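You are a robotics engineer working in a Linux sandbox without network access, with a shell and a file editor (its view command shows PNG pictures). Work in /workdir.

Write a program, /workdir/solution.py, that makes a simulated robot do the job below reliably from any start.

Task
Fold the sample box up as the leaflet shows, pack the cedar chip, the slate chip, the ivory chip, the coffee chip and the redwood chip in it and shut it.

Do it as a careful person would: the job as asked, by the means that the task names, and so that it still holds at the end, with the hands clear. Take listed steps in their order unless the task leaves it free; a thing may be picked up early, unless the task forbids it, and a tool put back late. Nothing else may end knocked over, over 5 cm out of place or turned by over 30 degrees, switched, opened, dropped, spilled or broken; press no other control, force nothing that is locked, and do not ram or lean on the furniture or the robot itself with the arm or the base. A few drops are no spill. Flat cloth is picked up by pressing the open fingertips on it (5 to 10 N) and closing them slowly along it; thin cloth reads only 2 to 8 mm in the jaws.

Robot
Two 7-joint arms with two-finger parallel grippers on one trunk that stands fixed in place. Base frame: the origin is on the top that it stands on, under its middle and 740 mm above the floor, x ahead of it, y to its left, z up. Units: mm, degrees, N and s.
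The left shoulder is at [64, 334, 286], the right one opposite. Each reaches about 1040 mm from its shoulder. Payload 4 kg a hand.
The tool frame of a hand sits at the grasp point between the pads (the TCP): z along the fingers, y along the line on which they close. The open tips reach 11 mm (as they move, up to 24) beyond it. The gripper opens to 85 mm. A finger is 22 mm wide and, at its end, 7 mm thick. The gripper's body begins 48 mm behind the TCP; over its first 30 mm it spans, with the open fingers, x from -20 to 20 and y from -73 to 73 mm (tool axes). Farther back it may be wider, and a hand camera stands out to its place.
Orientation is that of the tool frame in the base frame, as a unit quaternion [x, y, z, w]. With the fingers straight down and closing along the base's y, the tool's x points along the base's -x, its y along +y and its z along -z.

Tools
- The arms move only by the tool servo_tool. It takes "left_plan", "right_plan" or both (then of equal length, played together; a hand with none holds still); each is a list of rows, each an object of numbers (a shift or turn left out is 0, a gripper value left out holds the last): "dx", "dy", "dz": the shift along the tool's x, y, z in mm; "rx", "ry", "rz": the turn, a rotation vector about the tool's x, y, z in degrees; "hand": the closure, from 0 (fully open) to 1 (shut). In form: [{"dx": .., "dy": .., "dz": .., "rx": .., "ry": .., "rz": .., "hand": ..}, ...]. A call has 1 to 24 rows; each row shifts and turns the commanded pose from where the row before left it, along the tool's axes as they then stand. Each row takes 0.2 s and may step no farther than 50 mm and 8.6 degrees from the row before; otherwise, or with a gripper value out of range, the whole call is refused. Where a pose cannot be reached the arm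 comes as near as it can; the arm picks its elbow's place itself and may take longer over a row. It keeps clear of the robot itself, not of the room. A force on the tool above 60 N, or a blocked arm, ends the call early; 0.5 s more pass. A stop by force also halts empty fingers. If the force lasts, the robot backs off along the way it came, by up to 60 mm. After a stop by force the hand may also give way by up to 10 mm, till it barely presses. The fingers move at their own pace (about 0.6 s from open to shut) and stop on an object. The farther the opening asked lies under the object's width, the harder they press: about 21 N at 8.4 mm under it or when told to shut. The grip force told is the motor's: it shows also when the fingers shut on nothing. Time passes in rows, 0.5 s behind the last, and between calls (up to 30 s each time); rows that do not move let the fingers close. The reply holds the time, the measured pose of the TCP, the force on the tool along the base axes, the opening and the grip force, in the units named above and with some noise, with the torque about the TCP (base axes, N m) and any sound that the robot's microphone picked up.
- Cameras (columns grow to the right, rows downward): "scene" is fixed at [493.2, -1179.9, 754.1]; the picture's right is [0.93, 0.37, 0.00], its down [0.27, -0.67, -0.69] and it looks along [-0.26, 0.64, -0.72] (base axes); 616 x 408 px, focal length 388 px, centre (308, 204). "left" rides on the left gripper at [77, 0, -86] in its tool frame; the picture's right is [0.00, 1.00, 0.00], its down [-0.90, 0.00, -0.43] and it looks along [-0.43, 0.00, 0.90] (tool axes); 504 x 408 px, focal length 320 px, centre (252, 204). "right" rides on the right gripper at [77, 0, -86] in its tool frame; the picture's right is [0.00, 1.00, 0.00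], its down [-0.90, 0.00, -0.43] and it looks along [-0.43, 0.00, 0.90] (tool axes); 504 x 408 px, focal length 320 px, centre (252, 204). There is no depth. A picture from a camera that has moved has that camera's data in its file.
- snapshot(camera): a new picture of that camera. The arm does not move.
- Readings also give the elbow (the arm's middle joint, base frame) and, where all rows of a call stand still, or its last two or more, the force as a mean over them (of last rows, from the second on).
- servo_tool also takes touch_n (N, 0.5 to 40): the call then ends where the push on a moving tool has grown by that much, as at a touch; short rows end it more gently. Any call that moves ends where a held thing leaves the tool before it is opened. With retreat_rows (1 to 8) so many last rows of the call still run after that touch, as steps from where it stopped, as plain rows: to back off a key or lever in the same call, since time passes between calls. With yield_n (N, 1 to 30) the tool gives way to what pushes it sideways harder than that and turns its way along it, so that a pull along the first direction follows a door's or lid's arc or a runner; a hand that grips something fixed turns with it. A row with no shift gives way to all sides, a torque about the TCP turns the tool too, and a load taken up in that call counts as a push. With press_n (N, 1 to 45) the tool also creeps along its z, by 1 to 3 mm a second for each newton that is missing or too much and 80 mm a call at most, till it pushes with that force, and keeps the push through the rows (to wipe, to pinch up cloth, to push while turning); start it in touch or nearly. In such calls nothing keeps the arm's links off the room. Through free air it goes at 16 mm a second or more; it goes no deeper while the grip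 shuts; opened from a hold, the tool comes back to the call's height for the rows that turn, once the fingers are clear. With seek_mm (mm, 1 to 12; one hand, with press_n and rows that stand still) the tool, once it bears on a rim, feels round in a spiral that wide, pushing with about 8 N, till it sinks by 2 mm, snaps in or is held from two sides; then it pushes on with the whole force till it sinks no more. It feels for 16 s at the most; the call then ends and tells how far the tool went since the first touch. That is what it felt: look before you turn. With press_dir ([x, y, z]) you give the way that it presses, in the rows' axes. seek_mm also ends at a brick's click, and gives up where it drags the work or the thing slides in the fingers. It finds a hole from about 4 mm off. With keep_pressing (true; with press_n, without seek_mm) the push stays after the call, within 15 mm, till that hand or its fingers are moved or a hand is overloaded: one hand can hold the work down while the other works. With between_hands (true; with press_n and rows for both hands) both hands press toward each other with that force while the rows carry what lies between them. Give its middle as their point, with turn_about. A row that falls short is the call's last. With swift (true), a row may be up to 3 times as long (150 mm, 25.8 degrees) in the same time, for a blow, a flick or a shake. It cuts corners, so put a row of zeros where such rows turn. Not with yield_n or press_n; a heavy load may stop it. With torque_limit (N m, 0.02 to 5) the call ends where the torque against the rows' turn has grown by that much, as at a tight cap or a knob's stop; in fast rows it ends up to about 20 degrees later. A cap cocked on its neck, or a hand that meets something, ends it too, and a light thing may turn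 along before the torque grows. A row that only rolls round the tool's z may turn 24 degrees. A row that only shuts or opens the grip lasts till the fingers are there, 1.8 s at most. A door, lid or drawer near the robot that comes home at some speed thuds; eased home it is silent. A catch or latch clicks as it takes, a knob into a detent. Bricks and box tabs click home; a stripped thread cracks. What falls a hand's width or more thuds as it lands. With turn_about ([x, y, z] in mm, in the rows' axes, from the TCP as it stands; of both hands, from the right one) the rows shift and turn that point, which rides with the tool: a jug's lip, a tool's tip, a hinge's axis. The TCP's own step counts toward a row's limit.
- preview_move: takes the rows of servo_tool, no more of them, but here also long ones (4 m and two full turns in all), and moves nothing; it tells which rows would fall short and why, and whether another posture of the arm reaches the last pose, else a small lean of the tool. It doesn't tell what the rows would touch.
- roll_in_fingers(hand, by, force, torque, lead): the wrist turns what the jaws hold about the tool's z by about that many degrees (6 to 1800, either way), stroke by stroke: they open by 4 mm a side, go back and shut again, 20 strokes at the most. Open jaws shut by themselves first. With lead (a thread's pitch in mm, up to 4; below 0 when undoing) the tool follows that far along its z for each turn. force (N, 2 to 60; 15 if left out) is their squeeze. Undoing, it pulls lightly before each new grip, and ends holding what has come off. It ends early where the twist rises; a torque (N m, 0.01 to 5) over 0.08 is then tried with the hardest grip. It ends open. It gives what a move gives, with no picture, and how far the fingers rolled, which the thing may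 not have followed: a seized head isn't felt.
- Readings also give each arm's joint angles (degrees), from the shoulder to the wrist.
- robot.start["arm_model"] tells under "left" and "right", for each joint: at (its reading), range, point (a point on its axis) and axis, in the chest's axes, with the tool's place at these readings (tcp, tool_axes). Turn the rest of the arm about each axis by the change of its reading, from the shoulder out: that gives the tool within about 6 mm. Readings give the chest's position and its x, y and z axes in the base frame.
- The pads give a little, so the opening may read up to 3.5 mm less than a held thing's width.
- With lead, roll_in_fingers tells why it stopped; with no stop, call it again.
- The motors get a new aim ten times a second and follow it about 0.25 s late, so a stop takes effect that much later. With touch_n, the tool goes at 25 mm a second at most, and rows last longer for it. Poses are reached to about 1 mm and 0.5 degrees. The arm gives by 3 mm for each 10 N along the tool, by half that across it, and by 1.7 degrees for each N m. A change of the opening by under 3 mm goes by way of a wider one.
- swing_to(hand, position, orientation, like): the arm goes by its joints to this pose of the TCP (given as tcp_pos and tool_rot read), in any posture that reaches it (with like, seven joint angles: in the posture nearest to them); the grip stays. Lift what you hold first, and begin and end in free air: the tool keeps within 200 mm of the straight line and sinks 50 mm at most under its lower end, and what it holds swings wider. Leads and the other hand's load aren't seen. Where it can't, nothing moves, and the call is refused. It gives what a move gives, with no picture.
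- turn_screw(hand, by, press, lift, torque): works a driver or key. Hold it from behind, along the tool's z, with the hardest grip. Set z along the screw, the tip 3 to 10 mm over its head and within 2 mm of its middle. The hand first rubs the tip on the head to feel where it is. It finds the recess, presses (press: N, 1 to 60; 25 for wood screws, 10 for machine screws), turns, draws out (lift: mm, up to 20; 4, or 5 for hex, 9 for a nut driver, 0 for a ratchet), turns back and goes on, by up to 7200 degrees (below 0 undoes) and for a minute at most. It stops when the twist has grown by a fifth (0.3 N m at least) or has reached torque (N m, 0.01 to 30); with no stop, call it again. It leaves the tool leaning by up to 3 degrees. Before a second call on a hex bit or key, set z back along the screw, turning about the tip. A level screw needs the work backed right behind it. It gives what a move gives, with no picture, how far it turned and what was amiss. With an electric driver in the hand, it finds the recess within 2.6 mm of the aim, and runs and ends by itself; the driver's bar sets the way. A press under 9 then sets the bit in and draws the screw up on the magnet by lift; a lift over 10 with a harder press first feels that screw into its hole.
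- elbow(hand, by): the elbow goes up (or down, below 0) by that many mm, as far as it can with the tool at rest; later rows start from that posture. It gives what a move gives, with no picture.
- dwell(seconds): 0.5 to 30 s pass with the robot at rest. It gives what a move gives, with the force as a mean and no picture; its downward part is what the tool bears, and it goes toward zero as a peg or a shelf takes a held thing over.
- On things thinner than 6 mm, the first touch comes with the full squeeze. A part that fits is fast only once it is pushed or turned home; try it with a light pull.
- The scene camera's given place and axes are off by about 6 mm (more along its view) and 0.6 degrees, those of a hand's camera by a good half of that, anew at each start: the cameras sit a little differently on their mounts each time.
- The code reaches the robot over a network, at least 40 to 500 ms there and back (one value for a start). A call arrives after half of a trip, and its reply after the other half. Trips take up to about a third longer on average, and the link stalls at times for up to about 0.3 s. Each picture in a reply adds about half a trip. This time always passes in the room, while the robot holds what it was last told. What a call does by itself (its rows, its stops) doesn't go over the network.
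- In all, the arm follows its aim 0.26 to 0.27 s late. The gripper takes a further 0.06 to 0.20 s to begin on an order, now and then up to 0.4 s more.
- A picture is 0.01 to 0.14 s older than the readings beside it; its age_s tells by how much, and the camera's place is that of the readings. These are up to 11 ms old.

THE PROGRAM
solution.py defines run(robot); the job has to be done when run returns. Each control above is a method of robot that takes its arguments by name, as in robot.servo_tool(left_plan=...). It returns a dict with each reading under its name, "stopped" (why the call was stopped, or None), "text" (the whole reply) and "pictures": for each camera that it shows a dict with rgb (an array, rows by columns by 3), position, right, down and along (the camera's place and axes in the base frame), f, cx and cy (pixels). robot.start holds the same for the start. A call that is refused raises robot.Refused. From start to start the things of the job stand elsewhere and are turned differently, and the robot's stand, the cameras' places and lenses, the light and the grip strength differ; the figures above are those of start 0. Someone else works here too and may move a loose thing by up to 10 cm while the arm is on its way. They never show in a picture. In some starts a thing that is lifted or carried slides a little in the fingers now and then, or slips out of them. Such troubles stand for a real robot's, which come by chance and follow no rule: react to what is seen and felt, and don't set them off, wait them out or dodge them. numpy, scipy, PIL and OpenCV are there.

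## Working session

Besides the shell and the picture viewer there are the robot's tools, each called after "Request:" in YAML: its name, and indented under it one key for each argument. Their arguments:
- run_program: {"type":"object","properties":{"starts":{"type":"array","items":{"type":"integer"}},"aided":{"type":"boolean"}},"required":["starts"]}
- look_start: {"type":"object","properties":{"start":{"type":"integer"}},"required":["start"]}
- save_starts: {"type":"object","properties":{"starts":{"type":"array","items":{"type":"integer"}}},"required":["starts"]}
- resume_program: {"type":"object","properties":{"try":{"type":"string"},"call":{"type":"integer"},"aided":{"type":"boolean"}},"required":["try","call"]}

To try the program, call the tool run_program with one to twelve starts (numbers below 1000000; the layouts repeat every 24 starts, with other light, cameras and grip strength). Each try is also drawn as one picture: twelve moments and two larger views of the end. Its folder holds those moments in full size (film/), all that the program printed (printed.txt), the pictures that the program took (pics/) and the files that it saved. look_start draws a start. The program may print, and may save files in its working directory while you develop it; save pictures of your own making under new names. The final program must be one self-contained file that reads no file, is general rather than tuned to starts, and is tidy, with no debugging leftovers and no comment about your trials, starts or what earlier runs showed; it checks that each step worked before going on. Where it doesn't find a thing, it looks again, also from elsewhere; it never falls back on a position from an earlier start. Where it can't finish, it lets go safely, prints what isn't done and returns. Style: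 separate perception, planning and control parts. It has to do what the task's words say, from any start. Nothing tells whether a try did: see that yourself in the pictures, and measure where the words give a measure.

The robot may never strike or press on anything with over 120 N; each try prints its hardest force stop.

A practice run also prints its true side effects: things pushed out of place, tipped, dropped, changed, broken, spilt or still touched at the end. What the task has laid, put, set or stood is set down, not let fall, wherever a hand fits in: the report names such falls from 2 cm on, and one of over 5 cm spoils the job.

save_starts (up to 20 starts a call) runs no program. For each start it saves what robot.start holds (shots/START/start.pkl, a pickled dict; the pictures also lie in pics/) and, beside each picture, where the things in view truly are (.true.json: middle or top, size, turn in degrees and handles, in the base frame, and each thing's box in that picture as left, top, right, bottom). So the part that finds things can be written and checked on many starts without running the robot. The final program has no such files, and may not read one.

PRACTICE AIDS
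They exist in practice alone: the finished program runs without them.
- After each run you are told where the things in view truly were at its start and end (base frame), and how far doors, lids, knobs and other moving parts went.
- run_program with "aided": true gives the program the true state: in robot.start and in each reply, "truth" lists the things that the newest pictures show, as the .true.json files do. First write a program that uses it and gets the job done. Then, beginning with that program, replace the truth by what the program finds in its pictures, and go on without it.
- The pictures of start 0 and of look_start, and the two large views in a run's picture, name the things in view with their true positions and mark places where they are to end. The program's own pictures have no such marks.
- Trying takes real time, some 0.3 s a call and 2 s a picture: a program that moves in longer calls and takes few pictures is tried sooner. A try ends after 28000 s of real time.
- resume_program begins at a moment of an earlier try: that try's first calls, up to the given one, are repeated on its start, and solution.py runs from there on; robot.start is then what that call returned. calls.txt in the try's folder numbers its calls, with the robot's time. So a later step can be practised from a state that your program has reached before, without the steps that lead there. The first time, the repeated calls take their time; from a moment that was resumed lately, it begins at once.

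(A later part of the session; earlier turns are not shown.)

```bash
cd /workdir; cat src/b_see.py
```

```text
# ======================================================================================
# Perception
# ======================================================================================

BRIGHT, WARM, GREEN = range(3)
CARD_TINT = np.array([-0.25, 1.0, 0.0])
CHANNEL_GAIN = np.array([1.0, 1.6, 1.6])


def sampled(image, uv):
    """The image, interpolated at pixel positions of any shape."""
    flat = (uv.reshape(-1, 2) - 0.5).astype(np.float32)
    padded = np.resize(flat, (-(-max(len(flat), 1) // 256), 256, 2))
    values = cv2.remap(image, padded, None, cv2.INTER_LINEAR, borderMode=cv2.BORDER_REPLICATE)
    return values.reshape(padded.shape[0] * 256, -1)[:len(flat)].reshape(uv.shape[:-1] + image.shape[2:])


def rim(outline, step, margin=3.0):
    """Points along a polygon's sides, with their outward normals."""
    outline = np.asarray(outline, float)
    ahead = np.roll(outline, -1, 0)
    winding = np.sign(np.sum(outline[:, 0] * ahead[:, 1] - outline[:, 1] * ahead[:, 0]))
    points, normals = [], []
    for a, b in zip(outline, ahead):
        length = np.linalg.norm(b - a) - 2 * margin
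        count = int(round(length / step))
        along = unit(b - a)
        points += [a + along * (margin + length * (k + 0.5) / count) for k in range(count)]
        normals += [winding * np.array([along[1], -along[0]])] * max(count, 0)
    return np.array(points).reshape(-1, 2), np.array(normals).reshape(-1, 2)


def level(points, height=0.0):
    return np.concatenate([points, np.full((*points.shape[:-1], 1), height)], -1)


class View:
    """One picture as brightness, warmth and greenness, with its camera and the robot as it then stood."""

    def __init__(self, camera, picture, robot_body, mounts):
        red, green, blue = np.log(cv2.GaussianBlur(picture["rgb"].astype(np.float32), (0, 0), 0.7) + 6).transpose(2, 0, 1)
        self.colours = np.dstack([green, red - blue, 2 * green - red - blue])
        self.camera, self.mounts, self.body = camera, mounts, robot_body
        self.focal, self.centre = picture["f"], np.array([picture["cx"], picture["cy"]])
        self.given = np.array(picture["position"]), unit([picture[k] for k in ("right", "down", "along")]).T
        self.free = self._free_of_robot()

    def place(self, mount=None):
        """Position and axes of the camera, corrected by how it sits on its mount."""
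        mount = self.mounts[self.camera] if mount is None else mount
        position, axes = self.given
        return position + axes @ mount[:3], axes @ Rotation.from_rotvec(mount[3:], degrees=True).as_matrix()

    def project(self, points, mount=None):
        position, axes = self.place(mount)
        seen = (points - position) @ axes
        depth = np.maximum(seen[..., 2], 1.0)
        return self.centre + self.focal * seen[..., :2] / depth[..., None], depth

    def rays(self, uv):
        """Directions through the pixels, scaled to a depth of one."""
        return level((uv - self.centre) / self.focal, 1.0) @ self.place()[1].T

    def _free_of_robot(self):
        """For every fourth pixel, the depth up to which the robot hides nothing."""
        height, width = self.colours.shape[:2]
        rays = self.rays(np.dstack(np.meshgrid(np.arange(2, width, 4.0), np.arange(2, height, 4.0))))
        centres, radii = self.body[0] - self.place()[0], self.body[1]
        apart = np.linalg.norm(centres, axis=1) > radii + 5
        along = unit(rays) @ centres[apart].T
        hit = (along > 0) & (dot(centres, centres)[apart] - along ** 2 < (radii[apart] + 3) ** 2)
        return np.where(hit, along, 1e4).min(-1) / np.linalg.norm(rays, axis=-1)

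    def shows(self, points, border=4, robot=True):
        """Which points lie in the picture and are not behind the robot."""
        uv, depth = self.project(points)
        height, width = self.colours.shape[:2]
        inside = (depth > 30) & (uv > border).all(-1) & (uv < [width - border, height - border]).all(-1)
        cell = np.clip(uv // 4, 0, np.array(self.free.shape[::-1]) - 1).astype(int)
        return inside & (depth < self.free[cell[..., 1], cell[..., 0]] + 15) if robot else inside

    def colour(self, points):
        return sampled(self.colours, self.project(points)[0])


def search(views, fields, inner, outer, spots, clear):
    """Where a shape stands out best: its place, its yaw and the share of its outline that shows.

    `inner` and `outer` are pairs of points astride the outline; a view's field falls by `clear` across it.
    """
    def best_of(spots, yaws):
        found = []
        for yaw in yaws:
            placed = level(spots)[:, None, None] + np.array([inner, outer]) @ turn(UP, yaw).T
            steps, seen = 0.0, 0.0
            for view, field in zip(views, fields):
                values, both = sampled(field, view.project(placed)[0]), view.shows(placed).all(1)
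                steps, seen = steps + np.clip((values[:, 0] - values[:, 1]) / clear, -1, 1) * both, seen + both
            scores = (steps / np.maximum(seen, 1)).mean(1)
            found.append((scores.max(), *spots[scores.argmax()], yaw))
        return max(found)

    spots = spots[np.any([view.shows(level(spots), 0, robot=False) for view in views], 0)]
    _, x, y, yaw = best_of(spots, range(0, 360, 6))
    score, x, y, yaw = best_of(lattice((x - 28, y - 28), (x + 28, y + 28), 4).reshape(-1, 2), yaw + np.arange(-7, 8))
    return np.array([x, y]), yaw, score


def lattice(low, high, step):
    return np.dstack(np.meshgrid(*[np.arange(a, b + step / 2, step) for a, b in zip(low, high)], indexing="ij"))


# ---- the blank -----------------------------------------------------------------------

RIMS = {panel: rim(NET[panel][3], 8.0) for panel in NET}
HULLS = {panel: ConvexHull(NET[panel][3]).equations for panel in NET}


def covers(panel, flat, margin=0.0):
    return (flat @ HULLS[panel][:, :2].T + HULLS[panel][:, 2] < margin).all(-1)


def on_blank(flat, margin=0.0):
    return np.any([covers(panel, flat, margin) for panel in NET], 0)


def find_blank(views):
    """The flat blank, as the outline that is warmer inside than outside, and how much of that shows."""
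    points, normals = (np.concatenate(part) for part in zip(*(rim(NET[panel][3], 36.0) for panel in NET)))
    free = ~on_blank(points + normals * 14)
    inner, outer = (level(points[free] + normals[free] * reach, CARD) for reach in (-16, 16))
    fields = [cv2.GaussianBlur(view.colours[..., WARM] - 1.2 * np.maximum(view.colours[..., GREEN] - 0.15, 0), (0, 0), 1.5)
              for view in views]
    place, yaw, score = search(views, fields, inner, outer, lattice((-700, -1100), (1000, 1100), 28).reshape(-1, 2), 0.15)
    return Box(place, yaw), score


def first_hits(box, position, rays):
    """Depth and panel number of the first panel that each ray meets; no panel gives -1."""
    depths = []
    for panel in NET:
        rot, shift = box.placement(panel)
        start, way = (position - shift) @ rot, rays @ rot
        depth = (CARD / 2 - start[2]) / np.where(abs(way[:, 2]) < 1e-6, 1e-6, way[:, 2])
        depths.append(np.where((depth > 0) & covers(panel, start[:2] + depth[:, None] * way[:, :2], 0.5), depth, np.inf))
    depths = np.array(depths)
    return depths.min(0), np.where(np.isfinite(depths.min(0)), depths.argmin(0), -1)


class Edges:
    """The card's edges that a view should show, and the colour steps found across them."""

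    def __init__(self, box, view):
        position = view.place()[0]
        flat, panels, normals, uvs, depths, faces = [], [], [], [], [], []
        for number, (panel, (points, outward)) in enumerate(RIMS.items()):
            (low, depth), (high, _) = (view.project(box.point(level(points, z), panel)) for z in (0, CARD))
            along = view.project(box.point(level(points + outward[:, ::-1] * [1, -1]), panel))[0] - low
            normal = unit(along[:, ::-1] * [1, -1])
            normal *= np.sign(dot(normal, view.project(box.point(level(points + outward), panel))[0] - low))[:, None]
            upper = dot(high - low, normal) > 0
            flat.append(level(points) + np.outer(upper, UP * CARD))
            uvs.append(np.where(upper[:, None], high, low))
            panels.append(np.full(len(points), number)), normals.append(normal), depths.append(depth)
            faces.append(box.placement(panel)[0][:, 2])
        flat, panels, normals, uvs, depths = map(np.concatenate, (flat, panels, normals, uvs, depths))
        self.flat, self.panels, self.view = flat, panels, view
        keep, outer, faces = view.shows(self.points(box), 7), np.ones(len(flat), bool), np.array(faces)
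        for pixels in (2.0, 4.5):
            depth, behind = first_hits(box, position, view.rays(uvs + normals * pixels))
            alike = abs(dot(faces[behind], faces[panels])) > 0.9
            keep &= (behind < 0) | ((depth > depths - 8) & ~(alike & (depth < depths + 20)))
            outer &= behind < 0
        self.flat, self.panels, self.outer = flat[keep], panels[keep], outer[keep]
        self.uv, self.normals, self.pixel = uvs[keep], normals[keep], depths[keep] / view.focal

    def points(self, box):
        rots, shifts = (np.array(part) for part in zip(*map(box.placement, NET)))
        return np.einsum("nij,nj->ni", rots[self.panels], self.flat) + shifts[self.panels]

    def steps(self, offsets):
        """How clearly (1 is a clear edge) the picture steps at these pixel offsets from each edge."""
        at = self.uv[:, None] + offsets[..., None] * self.normals[:, None]
        step = sampled(self.view.colours, at - self.normals[:, None]) - sampled(self.view.colours, at + self.normals[:, None])
        return np.where(self.outer[:, None], step @ CARD_TINT / 0.16, np.linalg.norm(step, axis=-1) / 0.25)

    def evidence(self, slack=2.0):
        """For each edge point, from -0.5 where the picture shows no edge to 0.5 where it does."""
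        offsets = np.outer(0.6 + slack / self.pixel, np.linspace(-1, 1, 5))
        return np.clip(self.steps(offsets).max(1, initial=0), 0, 1) - 0.5

    def matches(self, reach):
        """Pixel offset of the likeliest step within `reach` mm of each edge, and its weight."""
        span = 1.5 + reach / self.pixel
        grid = np.linspace(-1, 1, 21)
        steps = self.steps(np.outer(span, grid))
        peak = np.clip((np.tanh(steps / 1.5) * (1 - 0.35 * grid ** 2)).argmax(1), 1, 19)
        before, top, after = (steps[np.arange(len(peak)), peak + k] for k in (-1, 0, 1))
        fine = np.clip(0.5 * (after - before) / np.maximum(2 * top - before - after, 1e-3), -1, 1)
        weight = np.clip(top, 0, 1) ** 2 * (top > 0.3) * np.where(self.outer, 1.0, 0.15)
        return span * (grid[peak] + 0.1 * fine), weight


def fit_box(box, views, creases=(), cameras=(), reaches=(12, 8, 5, 3, 2, 1.5)):
    """The box's place and the named creases' angles that fit the pictures best.

    The mounts of the named cameras are fitted along, in place.
    """
    mounts = views[0].mounts
    spread = np.r_[30, 30, 10, [25] * len(creases), [v for camera in cameras for v in MOUNT_PLAY[camera]]]
    prior = np.r_[box.origin[:2], box.yaw, [box.angles[name] for name in creases], np.zeros(6 * len(cameras))]
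    state = np.concatenate([prior[:3 + len(creases)], *(mounts[camera] for camera in cameras)])

    def box_of(state):
        return Box(state[:2], state[2], box.angles | dict(zip(creases, state[3:])))

    for reach in reaches:
        now = box_of(state)
        nudged = [box_of(state + 0.01 * row) for row in np.eye(len(state))[:3 + len(creases)]]
        normal, pull = np.diag(spread ** -2.0), (prior - state) / spread ** 2
        for view in views:
            edges = Edges(now, view)
            offset, weight = edges.matches(reach)
            slopes = np.zeros((len(offset), len(state)))
            for k, moved in enumerate(nudged):
                slopes[:, k] = dot(view.project(edges.points(moved))[0] - edges.uv, edges.normals) / 0.01
            for k in range(6 * (view.camera in cameras)):
                uv = view.project(edges.points(now), mounts[view.camera] + 0.01 * np.eye(6)[k])[0]
                slopes[:, 3 + len(creases) + 6 * cameras.index(view.camera) + k] = dot(uv - edges.uv, edges.normals) / 0.01
            weight = weight / (1 + (offset / (0.7 + 0.5 * reach / edges.pixel)) ** 2) / (1 + edges.pixel ** -2)
            normal, pull = normal + slopes.T @ (slopes * weight[:, None]), pull + slopes.T @ (offset * weight)
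        state = state + np.linalg.solve(normal, pull)
        for camera, mount in zip(cameras, state[3 + len(creases):].reshape(-1, 6)):
            mounts[camera] = mount
    return box_of(state)


MOUNT_PLAY = {"scene": [6, 6, 10, 0.6, 0.6, 0.6], "left": [3, 3, 5, 0.35, 0.35, 0.35], "right": [3, 3, 5, 0.35, 0.35, 0.35]}


def agreement(box, views):
    """The share of the box's expected outline that the pictures show, and how many points that rests on."""
    found = np.concatenate([edges.evidence()[edges.outer] for edges in (Edges(box, view) for view in views)])
    return (found.mean() + 0.5 if len(found) else 0.0), len(found)


# ---- the room ------------------------------------------------------------------------

LEAFLET_SIZE, LEAFLET_LEAN, LEAFLET_DEPTH = (420.0, 305.0), 30.0, 193.0


def table_colour(view, box):
    """The colour of the table next to the flat blank, or None if the view shows too little of that."""
    flat = lattice((-220, -250), (220, 400), 10).reshape(-1, 2)
    ring = box.point(level(flat[on_blank(flat, 60) & ~on_blank(flat, 25)]))
    return usual_colour(view, ring)


def usual_colour(view, points):
    colours = view.colour(points[view.shows(points)])
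    if len(colours) < 60:
        return None
    colours = colours[::len(colours) // 400 + 1]
    alike = np.linalg.norm((colours[:, None] - colours) * [0.25, 1, 1], axis=-1) < 0.05
    return np.median(colours[alike[alike.sum(1).argmax()]], 0)


def like_table(colours, table):
    off = colours - table
    return (off[..., BRIGHT] > -0.7) & (abs(off[..., WARM] - 0.02) < 0.1) & (abs(off[..., GREEN]) < 0.08)


class Leaflet:
    """The leaning sheet; its frame has the origin amid its bottom edge and Y to its back."""

    def __init__(self, place, yaw):
        self.origin, self.axes = level(np.asarray(place, float)), turn(UP, yaw)

    @staticmethod
    def sheet(flat):
        return flat[:, :1] * [1, 0, 0] + flat[:, 1:] * [0, sind(LEAFLET_LEAN), cosd(LEAFLET_LEAN)]

    def corners(self):
        width, height = LEAFLET_SIZE
        wedge = [(0, 0), (height * sind(LEAFLET_LEAN), height * cosd(LEAFLET_LEAN)), (LEAFLET_DEPTH, 0)]
        return np.array([(x, y, z) for x in (-width / 2, width / 2) for y, z in wedge]) @ self.axes.T + self.origin

    def hides(self, view, points):
        if view.project(self.corners())[1].min() < 30:
            return np.zeros(points.shape[:-1], bool)
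        hull = ConvexHull(view.project(self.corners())[0]).equations
        return (view.project(points)[0] @ hull[:, :2].T + hull[:, 2] < 9).all(-1)


def find_leaflet(views, tables, near):
    """The leaflet, as the sheet that is whiter than the table, and how much of its outline shows."""
    width, height = LEAFLET_SIZE
    points, normals = rim([(-width / 2, 0), (width / 2, 0), (width / 2, height), (-width / 2, height)], 36.0)
    fields = []
    for view, table in zip(views, tables):
        off = cv2.GaussianBlur(view.colours, (0, 0), 1.0) - table
        pale = -(off[..., WARM] + off[..., GREEN])
        white = np.clip((pale - 0.03) / 0.06, 0, 1) * np.clip((0.34 - pale) / 0.08, 0, 1) * (off[..., BRIGHT] > -0.5)
        fields.append(cv2.GaussianBlur(cv2.morphologyEx(white, cv2.MORPH_CLOSE, np.ones((7, 7))), (0, 0), 1.5))
    inner, outer = (Leaflet.sheet(points + normals * reach) for reach in (-18, 18))
    place, yaw, score = search(views, fields, inner, outer, lattice(near[:2] - 700, near[:2] + 700, 28).reshape(-1, 2), 0.7)
    return Leaflet(place, yaw), score


class Table:
    """The table's top: for four directions at right angles, how far out it reaches."""

    def __init__(self, yaw, reaches):
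        self.yaw, self.reaches = yaw, np.array(reaches, float)
        self.normals = np.array([heading(yaw + 90 * k)[:2] for k in range(4)])

    def depth(self, points):
        """How far inside the table's outline the points lie."""
        return (self.reaches - points[..., :2] @ self.normals.T).min(-1)


def find_table(views, tables, box, leaflet):
    """The rectangle of the nearest straight lines round the blank at which the table's colour ends."""
    cell, half = 6.0, 150
    ground = level(lattice(box.origin[:2] - half * cell, box.origin[:2] + half * cell, cell))
    hidden = on_blank(box.local(ground)[..., :2], 25)
    plans = []
    for view, table in zip(views, tables):
        colours = cv2.GaussianBlur(view.colour(ground), (0, 0), 0.8)
        seen = view.shows(ground) & ~hidden & ~leaflet.hides(view, ground)
        plans.append(np.dstack([colours, np.where(seen, 1 + like_table(colours, table), 0)]).astype(np.float32))

    def lines(yaw):
        """For each distance from the blank in that direction, the length of edge less that of plain table."""
        steps, inside = 0.0, 0.0
        for plan in plans:
            turned = cv2.warpAffine(plan, cv2.getRotationMatrix2D((half, half), -yaw, 1), plan.shape[:2],
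                                    flags=cv2.INTER_NEAREST)
            inner, outer = turned[half - 2:-4], turned[half + 2:]
            counts = (inner[..., 3] == 2) & (outer[..., 3] > 0)
            step = np.linalg.norm(inner[..., :3] - outer[..., :3], axis=-1)
            steps, inside = steps + np.clip(step / 0.12, 0, 1) * counts, inside + counts
        return cell * ((steps - 0.55 * inside) / np.maximum(inside, 1)).sum(1), (inside > 0).sum(1)

    def edge(yaw):
        score, plain = lines(yaw)
        if score.max() < 45:
            return 0.0, cell * max(np.flatnonzero(plain > 10), default=30)
        first = np.flatnonzero(score >= max(0.4 * score.max(), 45))[0]
        band = np.maximum(score[first:first + 5] - 0.4 * score[first:first + 5].max(), 0)
        return score[first:first + 5].max(), cell * (first + band @ np.arange(len(band)) / band.sum())

    yaw = max(np.arange(0, 90, 1.0), key=lambda yaw: sum(edge(yaw + 90 * k)[0] for k in range(4)))
    return Table(yaw, [edge(yaw + 90 * k)[1] + box.origin @ heading(yaw + 90 * k) for k in range(4)])
```

```bash
cd /workdir; cat src/c_plan.py src/d_ctl.py
```

```text
# ======================================================================================
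# Planning
# ======================================================================================

HANDS = ("left", "right")
UPPER_ARM, FOREARM, WRIST = 420.8, 314.3, 309.5
OPEN = 85.3


def other(hand):
    return HANDS[1 - HANDS.index(hand)]


def hand_spheres(width):
    """Spheres (x, y, z, radius) that cover a hand in its tool frame; the first four are the fingers."""
    y, tip, k = width / 2, tip_reach(width), width / OPEN
    finger = [(0, y + 4, tip - 9, 9), (0, y + 6, tip - 26, 11), (0, y + 18, tip - 49, 16),
              (0, 36 + 26 * k, -42 - 13 * k, 16), (0, 47 + 10 * k, -60 - 20 * k, 16),
              (0, 18, -68, 21), (58, 18, -152, 26)]
    pairs = [(x, s * y, z, r) for x, y, z, r in finger for s in (1, -1)]
    trunk = [(0, 0, z, 41) for z in (-120, -155, -190, -225)] + [(0, 0, -265, 47), (0, 0, -WRIST, 50)]
    return np.array(pairs + trunk + [(-43, 0, -103, 27), (80, 0, -100, 26)], float)


class Arm:
    """Reach and shape of one arm with its elbow up, for many tool poses at once."""

    def __init__(self, start, hand):
        model, chest = start["arm_model"][hand], np.array(start["chest position"])
        self.points, self.axes, self.zero = chest + model["point"], unit(model["axis"]), np.array(model["at"])
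        self.tcp, self.tool = chest + model["tcp"], np.array(model["tool_axes"]).T
        self.shoulder = np.array([*self.points[0, :2], self.points[1, 2]])
        self.foot = self.shoulder * [1, 1, 0]

    def forward(self, joints):
        """Tool pose, Jacobian (m, rad) and elbow at these joint angles."""
        turns = Rotation.from_rotvec(self.axes * (joints - self.zero)[:, None], degrees=True).as_matrix()
        rot, shift, axes, points = np.eye(3), np.zeros(3), [], []
        for own, axis, point in zip(turns, self.axes, self.points):
            axes.append(rot @ axis)
            points.append(rot @ point + shift)
            rot, shift = rot @ own, shift + rot @ (point - own @ point)
        p = rot @ self.tcp + shift
        return p, rot @ self.tool, np.hstack([np.cross(axes, p - points) / 1000, axes]).T, points[3]

    def follow(self, joints, pose):
        """The joint angles and elbow with which the servo, moving the joints least, gets to a near pose."""
        for share in (0.5, 1.0, 1.0):
            p, rot, jacobian, _ = self.forward(joints)
            error = np.r_[(pose[0] - p) / 1000, Rotation.from_matrix(pose[1] @ rot.T).as_rotvec()] * share
            joints = joints + np.degrees(jacobian.T @ np.linalg.solve(jacobian @ jacobian.T + 1e-4 * np.eye(6), error))
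        return joints, self.forward(joints)[3]

    def joints(self, pose):
        """The joint angles of the elbow-up posture."""
        elbow, wrist, (twist, bend, roll) = self.posture(*pose)
        upper, fore, sign = unit(elbow - self.shoulder), unit(wrist - elbow), self.axes[0, 2]
        return np.array([sign * bearing(wrist - self.shoulder), np.degrees(np.arccos(upper[2])), 0,
                         np.degrees(np.arccos(upper @ fore)), -sign * twist, bend, -sign * roll])

    def posture(self, p, rot):
        """Elbow, wrist and the wrist's three joint angles."""
        z = rot[..., 2]
        wrist = p - WRIST * z
        span = np.linalg.norm(wrist - self.shoulder, axis=-1, keepdims=True)
        u = (wrist - self.shoulder) / span
        across = unit(np.cross(UP, u))
        along = np.minimum((UPPER_ARM ** 2 - FOREARM ** 2 + span ** 2) / (2 * span), UPPER_ARM)
        elbow = self.shoulder + along * u + np.sqrt(UPPER_ARM ** 2 - along ** 2) * np.cross(u, across)
        fore = unit(wrist - elbow)
        bend_axis = unit(np.cross(fore, z))
        zero = np.cross(z, bend_axis)
        twist = np.arctan2(dot(np.cross(across, bend_axis), fore), dot(across, bend_axis))
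        bend = np.arccos(np.clip(dot(fore, z), -1, 1))
        roll = np.arctan2(dot(np.cross(zero, rot[..., 0]), z), dot(zero, rot[..., 0]))
        return elbow, wrist, np.degrees([twist, bend, roll])

    def slack(self, p, rot):
        """How far each pose is from the arm's limits, in mm or half degrees; below 0 it is out of reach."""
        _, wrist, (twist, bend, roll) = self.posture(p, rot)
        arm = wrist - self.shoulder
        span = np.linalg.norm(arm, axis=-1)
        return np.min([span - 262, 718 - span, np.hypot(arm[..., 0], arm[..., 1]) - 150,
                       2 * (140 - abs(twist)), bend - 18, 2 * (113 - bend), 2 * (168 - abs(roll)),
                       2 * (165 - abs(bearing(arm)))], axis=0)

    def spheres(self, p, rot, width):
        """Centres (pose, sphere, xyz) and radii of the spheres that cover the hand and the arm."""
        hand = hand_spheres(width)
        elbow, wrist, _ = self.posture(p, rot)
        links = [wrist + (elbow - wrist) * t for t in (0.2, 0.4, 0.6, 0.8, 1.0)]
        links += [elbow + (self.shoulder - elbow) * t for t in (0.2, 0.4, 0.6, 0.8)]
        centres = np.concatenate([p[:, None] + np.einsum("nij,kj->nki", rot, hand[:, :3]), np.stack(links, 1)], 1)
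        return centres, np.concatenate([hand[:, 3], [52, 55, 58, 62, 68, 66, 62, 58, 55]])

    def column(self):
        return np.array([self.foot + UP * z for z in np.arange(20, 301, 40)]), np.full(8, 52.0)

    def encode(self, pose):
        """Coordinates in which a straight line between two reachable poses stays reachable."""
        p, rot = pose
        _, wrist, (_, _, roll) = self.posture(p, rot)
        arm = wrist - self.shoulder
        z = turn(UP, -bearing(arm)) @ rot[:, 2]
        lean = unit(z[:2]) * np.degrees(np.arccos(np.clip(-z[2], -1, 1)))
        return np.array([bearing(arm), np.hypot(*arm[:2]), p[2], *lean, roll])

    def decode(self, q):
        azimuth, radius, height, lean, roll = q[:, 0], q[:, 1], q[:, 2], q[:, 3:5], q[:, 5]
        tilt = np.linalg.norm(lean, axis=1)
        swing = Rotation.from_rotvec(np.outer(azimuth, UP), degrees=True)
        z = swing.apply(np.column_stack([unit(lean) * sind(tilt)[:, None], -cosd(tilt)]))
        p = self.foot + swing.apply(np.outer(radius, [1, 0, 0])) + WRIST * z
        p[:, 2] = height
        x = unit(np.cross(swing.apply([0, 1, 0]), z))
        rot = np.stack([x, np.cross(z, x), z], -1)
        extra = roll - self.posture(p, rot)[2][2]
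        return p, rot @ Rotation.from_rotvec(np.outer(extra, UP), degrees=True).as_matrix()


def plate_gap(centres, radii, plates):
    """Least gap between spheres and blocks (middle, axes, half sizes), for each pose."""
    gap = np.full(len(centres), 1e3)
    for middle, axes, half in plates:
        outside = np.maximum(abs((centres - middle) @ axes) - half, 0)
        gap = np.minimum(gap, (np.linalg.norm(outside, axis=-1) - radii).min(1))
    return gap


def sphere_gap(centres, radii, body):
    """Least gap between spheres and a resting body of spheres, for each pose."""
    flat = centres.reshape(-1, 3)
    squared = dot(flat, flat)[:, None] + dot(body[0], body[0]) - 2 * flat @ body[0].T
    gaps = (np.sqrt(np.maximum(squared, 0)) - body[1]).min(1)
    return (gaps.reshape(centres.shape[:2]) - radii).min(1)


def stack(poses):
    return np.array([pose[0] for pose in poses]), np.array([pose[1] for pose in poses])


def lifted(pose, height):
    return pose[0] + UP * height, pose[1]


class Planner:
    """Picks tool poses and paths that the arms reach without touching anything unasked."""

    def __init__(self, start):
        self.arms = {hand: Arm(start, hand) for hand in HANDS}
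        self.blocks = []
        self.rng = np.random.default_rng(0)

    def body(self, hand, pose, width):
        centres, radii = self.arms[hand].spheres(*stack([pose]), width)
        return centres[0], radii

    def margins(self, hand, p, rot, width, plates=(), body=None, touching=False):
        """The least of reach and clearances for each pose; below 0 the pose is not usable.

        With `touching` the fingers are meant to touch the table and the plates.
        """
        arm = self.arms[hand]
        centres, radii = arm.spheres(p, rot, width)
        skip = 4 if touching else 0
        own = len(radii) - 6
        margins = [arm.slack(p, rot),
                   3 * ((centres[:, skip:, 2] - radii[skip:]).min(1) - 5),
                   plate_gap(centres, radii, self.blocks) - 8,
                   3 * (plate_gap(centres[:, skip:], radii[skip:], plates) - (0 if touching else 10)),
                   sphere_gap(centres[:, :own], radii[:own], arm.column()) - 15,
                   sphere_gap(centres, radii, self.arms[other(hand)].column()) - 15]
        if body is not None:
            margins.append(sphere_gap(centres, radii, body) - 15)
        return np.min(margins, axis=0)

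    def route(self, hand, start, goal, width, plates, body):
        """Poses along a free path between two poses in free air."""
        arm = self.arms[hand]
        a, b = arm.encode(start), arm.encode(goal)
        scale = np.array([7.0, 1, 1, 5, 5, 4])
        ends = self.margins(hand, *stack([start, goal]), width, plates, body)
        need = min(0.0, ends.min() - 3)

        def sampled(points):
            legs = [np.linspace(u, v, int(np.linalg.norm((v - u) * scale) / 25) + 2)[1:]
                    for u, v in zip(points, points[1:])]
            return arm.decode(np.concatenate(legs))

        def raised(q, height):
            return np.array([q[0], q[1], max(q[2], height), *q[3:]])

        def detours():
            yield []
            for height in (150, 220, 300, 380):
                yield [raised(a, height), raised(b, height)]
            for spread in np.linspace(0.3, 1.5, 400):
                middle = (a + b) / 2 + self.rng.normal(size=6) * [25, 120, 80, 15, 15, 30] * spread
                middle = raised(middle, 150)
                yield [middle]
                yield [raised(a + (middle - a) * self.rng.random(6), 120), middle,
                       raised(b + (middle - b) * self.rng.random(6), 120)]

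        for via in detours():
            p, rot = sampled([a, *via, b])
            if self.margins(hand, p, rot, width, plates, body).min() >= need:
                return list(zip(p, rot))[:-1] + [goal]
        raise Trouble(f"no free path for the {hand} hand")


# ======================================================================================
# Control
# ======================================================================================

def closure(width):
    return float(np.clip(1 - width / OPEN, 0, 1))


class Hands:
    """Turns poses into servo rows and keeps the latest readings."""

    def __init__(self, robot):
        self.robot = robot
        self.reading = robot.start
        self.arms = {hand: Arm(robot.start, hand) for hand in HANDS}
        self.aim = {hand: self.pose(hand) for hand in HANDS}

    def note(self, reply):
        if "left_tcp_pos" in reply:
            self.reading = reply
        return reply

    def pose(self, hand):
        return (np.array(self.reading[hand + "_tcp_pos"], float),
                Rotation.from_quat(self.reading[hand + "_tool_rot"]).as_matrix())

    def force(self, hand):
        return np.array(self.reading[hand + "_force"], float)

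    def width(self, hand):
        return float(np.clip(self.reading[hand + "_width"], 0, OPEN))

    def picture(self, camera):
        return self.note(self.robot.snapshot(camera=camera))["pictures"][camera]

    def rows(self, hand, poses, step, width):
        """Rows through the poses; a pose may carry the opening as a third item."""
        p, rot = self.aim[hand]
        rows = []
        for q, goal, *opening in poses:
            spin = Rotation.from_matrix(rot.T @ goal).as_rotvec(degrees=True)
            n = int(max(1, np.ceil(np.linalg.norm(q - p) / step), np.ceil(np.linalg.norm(spin) / 8.4)))
            shift, bit = (q - p) / n, Rotation.from_rotvec(spin / n, degrees=True).as_matrix()
            for _ in range(n):
                row = dict(zip(("dx", "dy", "dz", "rx", "ry", "rz"), map(float, [*rot.T @ shift, *spin / n])))
                p, rot = p + shift, rot @ bit
                rows.append((row, (p, rot)))
            if opening:
                rows[-1][0]["hand"] = closure(opening[0])
        if width is not None:
            rows[0][0]["hand"] = closure(width)
        return rows

    def rows_till_astray(self, hand, rows):
        """How many rows the arm can run before its elbow strays from where the planner counts on it."""
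        arm, joints = self.arms[hand], np.array(self.reading[hand + "_joint angles"])
        for count, (_, pose) in enumerate(rows):
            joints, elbow = arm.follow(joints, pose)
            if np.linalg.norm(elbow - arm.posture(*pose)[0]) > 80 or joints[5] < 9 or abs(joints[6]) > 173:
                return count
        return len(rows)

    def move(self, hand, poses, step=45.0, width=None, **options):
        """Runs the hand through the poses; True if a touch ended the move early."""
        rows = self.rows(hand, poses, step, width)
        while rows:
            count = 24 if options else self.rows_till_astray(hand, rows[:24])
            if count < min(3, len(rows)):
                e0=np.array(self.reading[hand + "_elbow"])
                self.note(self.robot.elbow(hand=hand, by=300))
                count = max(self.rows_till_astray(hand, rows[:24]), 2)
                print('elbow',[round(np.linalg.norm(e-self.arms[hand].posture(*self.pose(hand))[0])) for e in (e0,self.reading[hand + "_elbow"])],count,self.reading[hand + "_joint angles"][5])
            batch, rows = [row for row, _ in rows[:count]], rows[count:]
            reply = self.note(self.robot.servo_tool(**{hand + "_plan": batch}, **options))
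            short = "out of reach" in reply["text"] or "short by" in reply["text"]
            if reply["stopped"] or short:
                self.resync(hand)
                if "left the tool" in (reply["stopped"] or ""):
                    self.aim[hand] = self.pose(hand)
                    return self.move(hand, poses[-1:], step, width, **options)
                if short or "touch_n" not in options:
                    raise Trouble(f"the {hand} hand was stopped: {reply['stopped'] or reply['text'][-400:]}")
                return True
        if options:
            self.resync(hand)
        else:
            self.aim[hand] = poses[-1][:2]
        return False

    def straighten(self, hand):
        """In free air, brings an arm whose wrist has flipped back to the planned posture."""
        if self.reading[hand + "_joint angles"][5] < 0:
            p, rot = lifted(self.aim[hand], max(300 - self.aim[hand][0][2], 0))
            self.note(self.robot.swing_to(hand=hand, position=p.tolist(), like=self.arms[hand].joints((p, rot)).tolist(),
                                          orientation=Rotation.from_matrix(rot).as_quat().tolist()))
            self.aim[hand] = self.pose(hand)

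    def resync(self, hand):
        """Takes the pose that the arm is told to hold from its measured pose and its give under load."""
        p, rot = self.pose(hand)
        self.aim[hand] = p - rot @ (rot.T @ self.force(hand) * [0.15, 0.15, 0.35]), rot

    def settle(self, hand, pose):
        """Ends a move in free air exactly on the pose."""
        self.move(hand, [pose] * 2)
        self.aim[hand] = self.pose(hand)
        self.move(hand, [pose] * 2)

    def wait(self, hand, rows=3, width=None):
        self.move(hand, [self.aim[hand]] * rows, width=width)

    def press(self, hand, way, force, poses=None, rows=8, **options):
        """Pushes along `way` with a set force, at rest or through the poses."""
        rot = self.aim[hand][1]
        self.move(hand, poses or [self.aim[hand]] * rows, press_n=float(force),
                  press_dir=[float(v) for v in rot.T @ unit(way)], **options)
```

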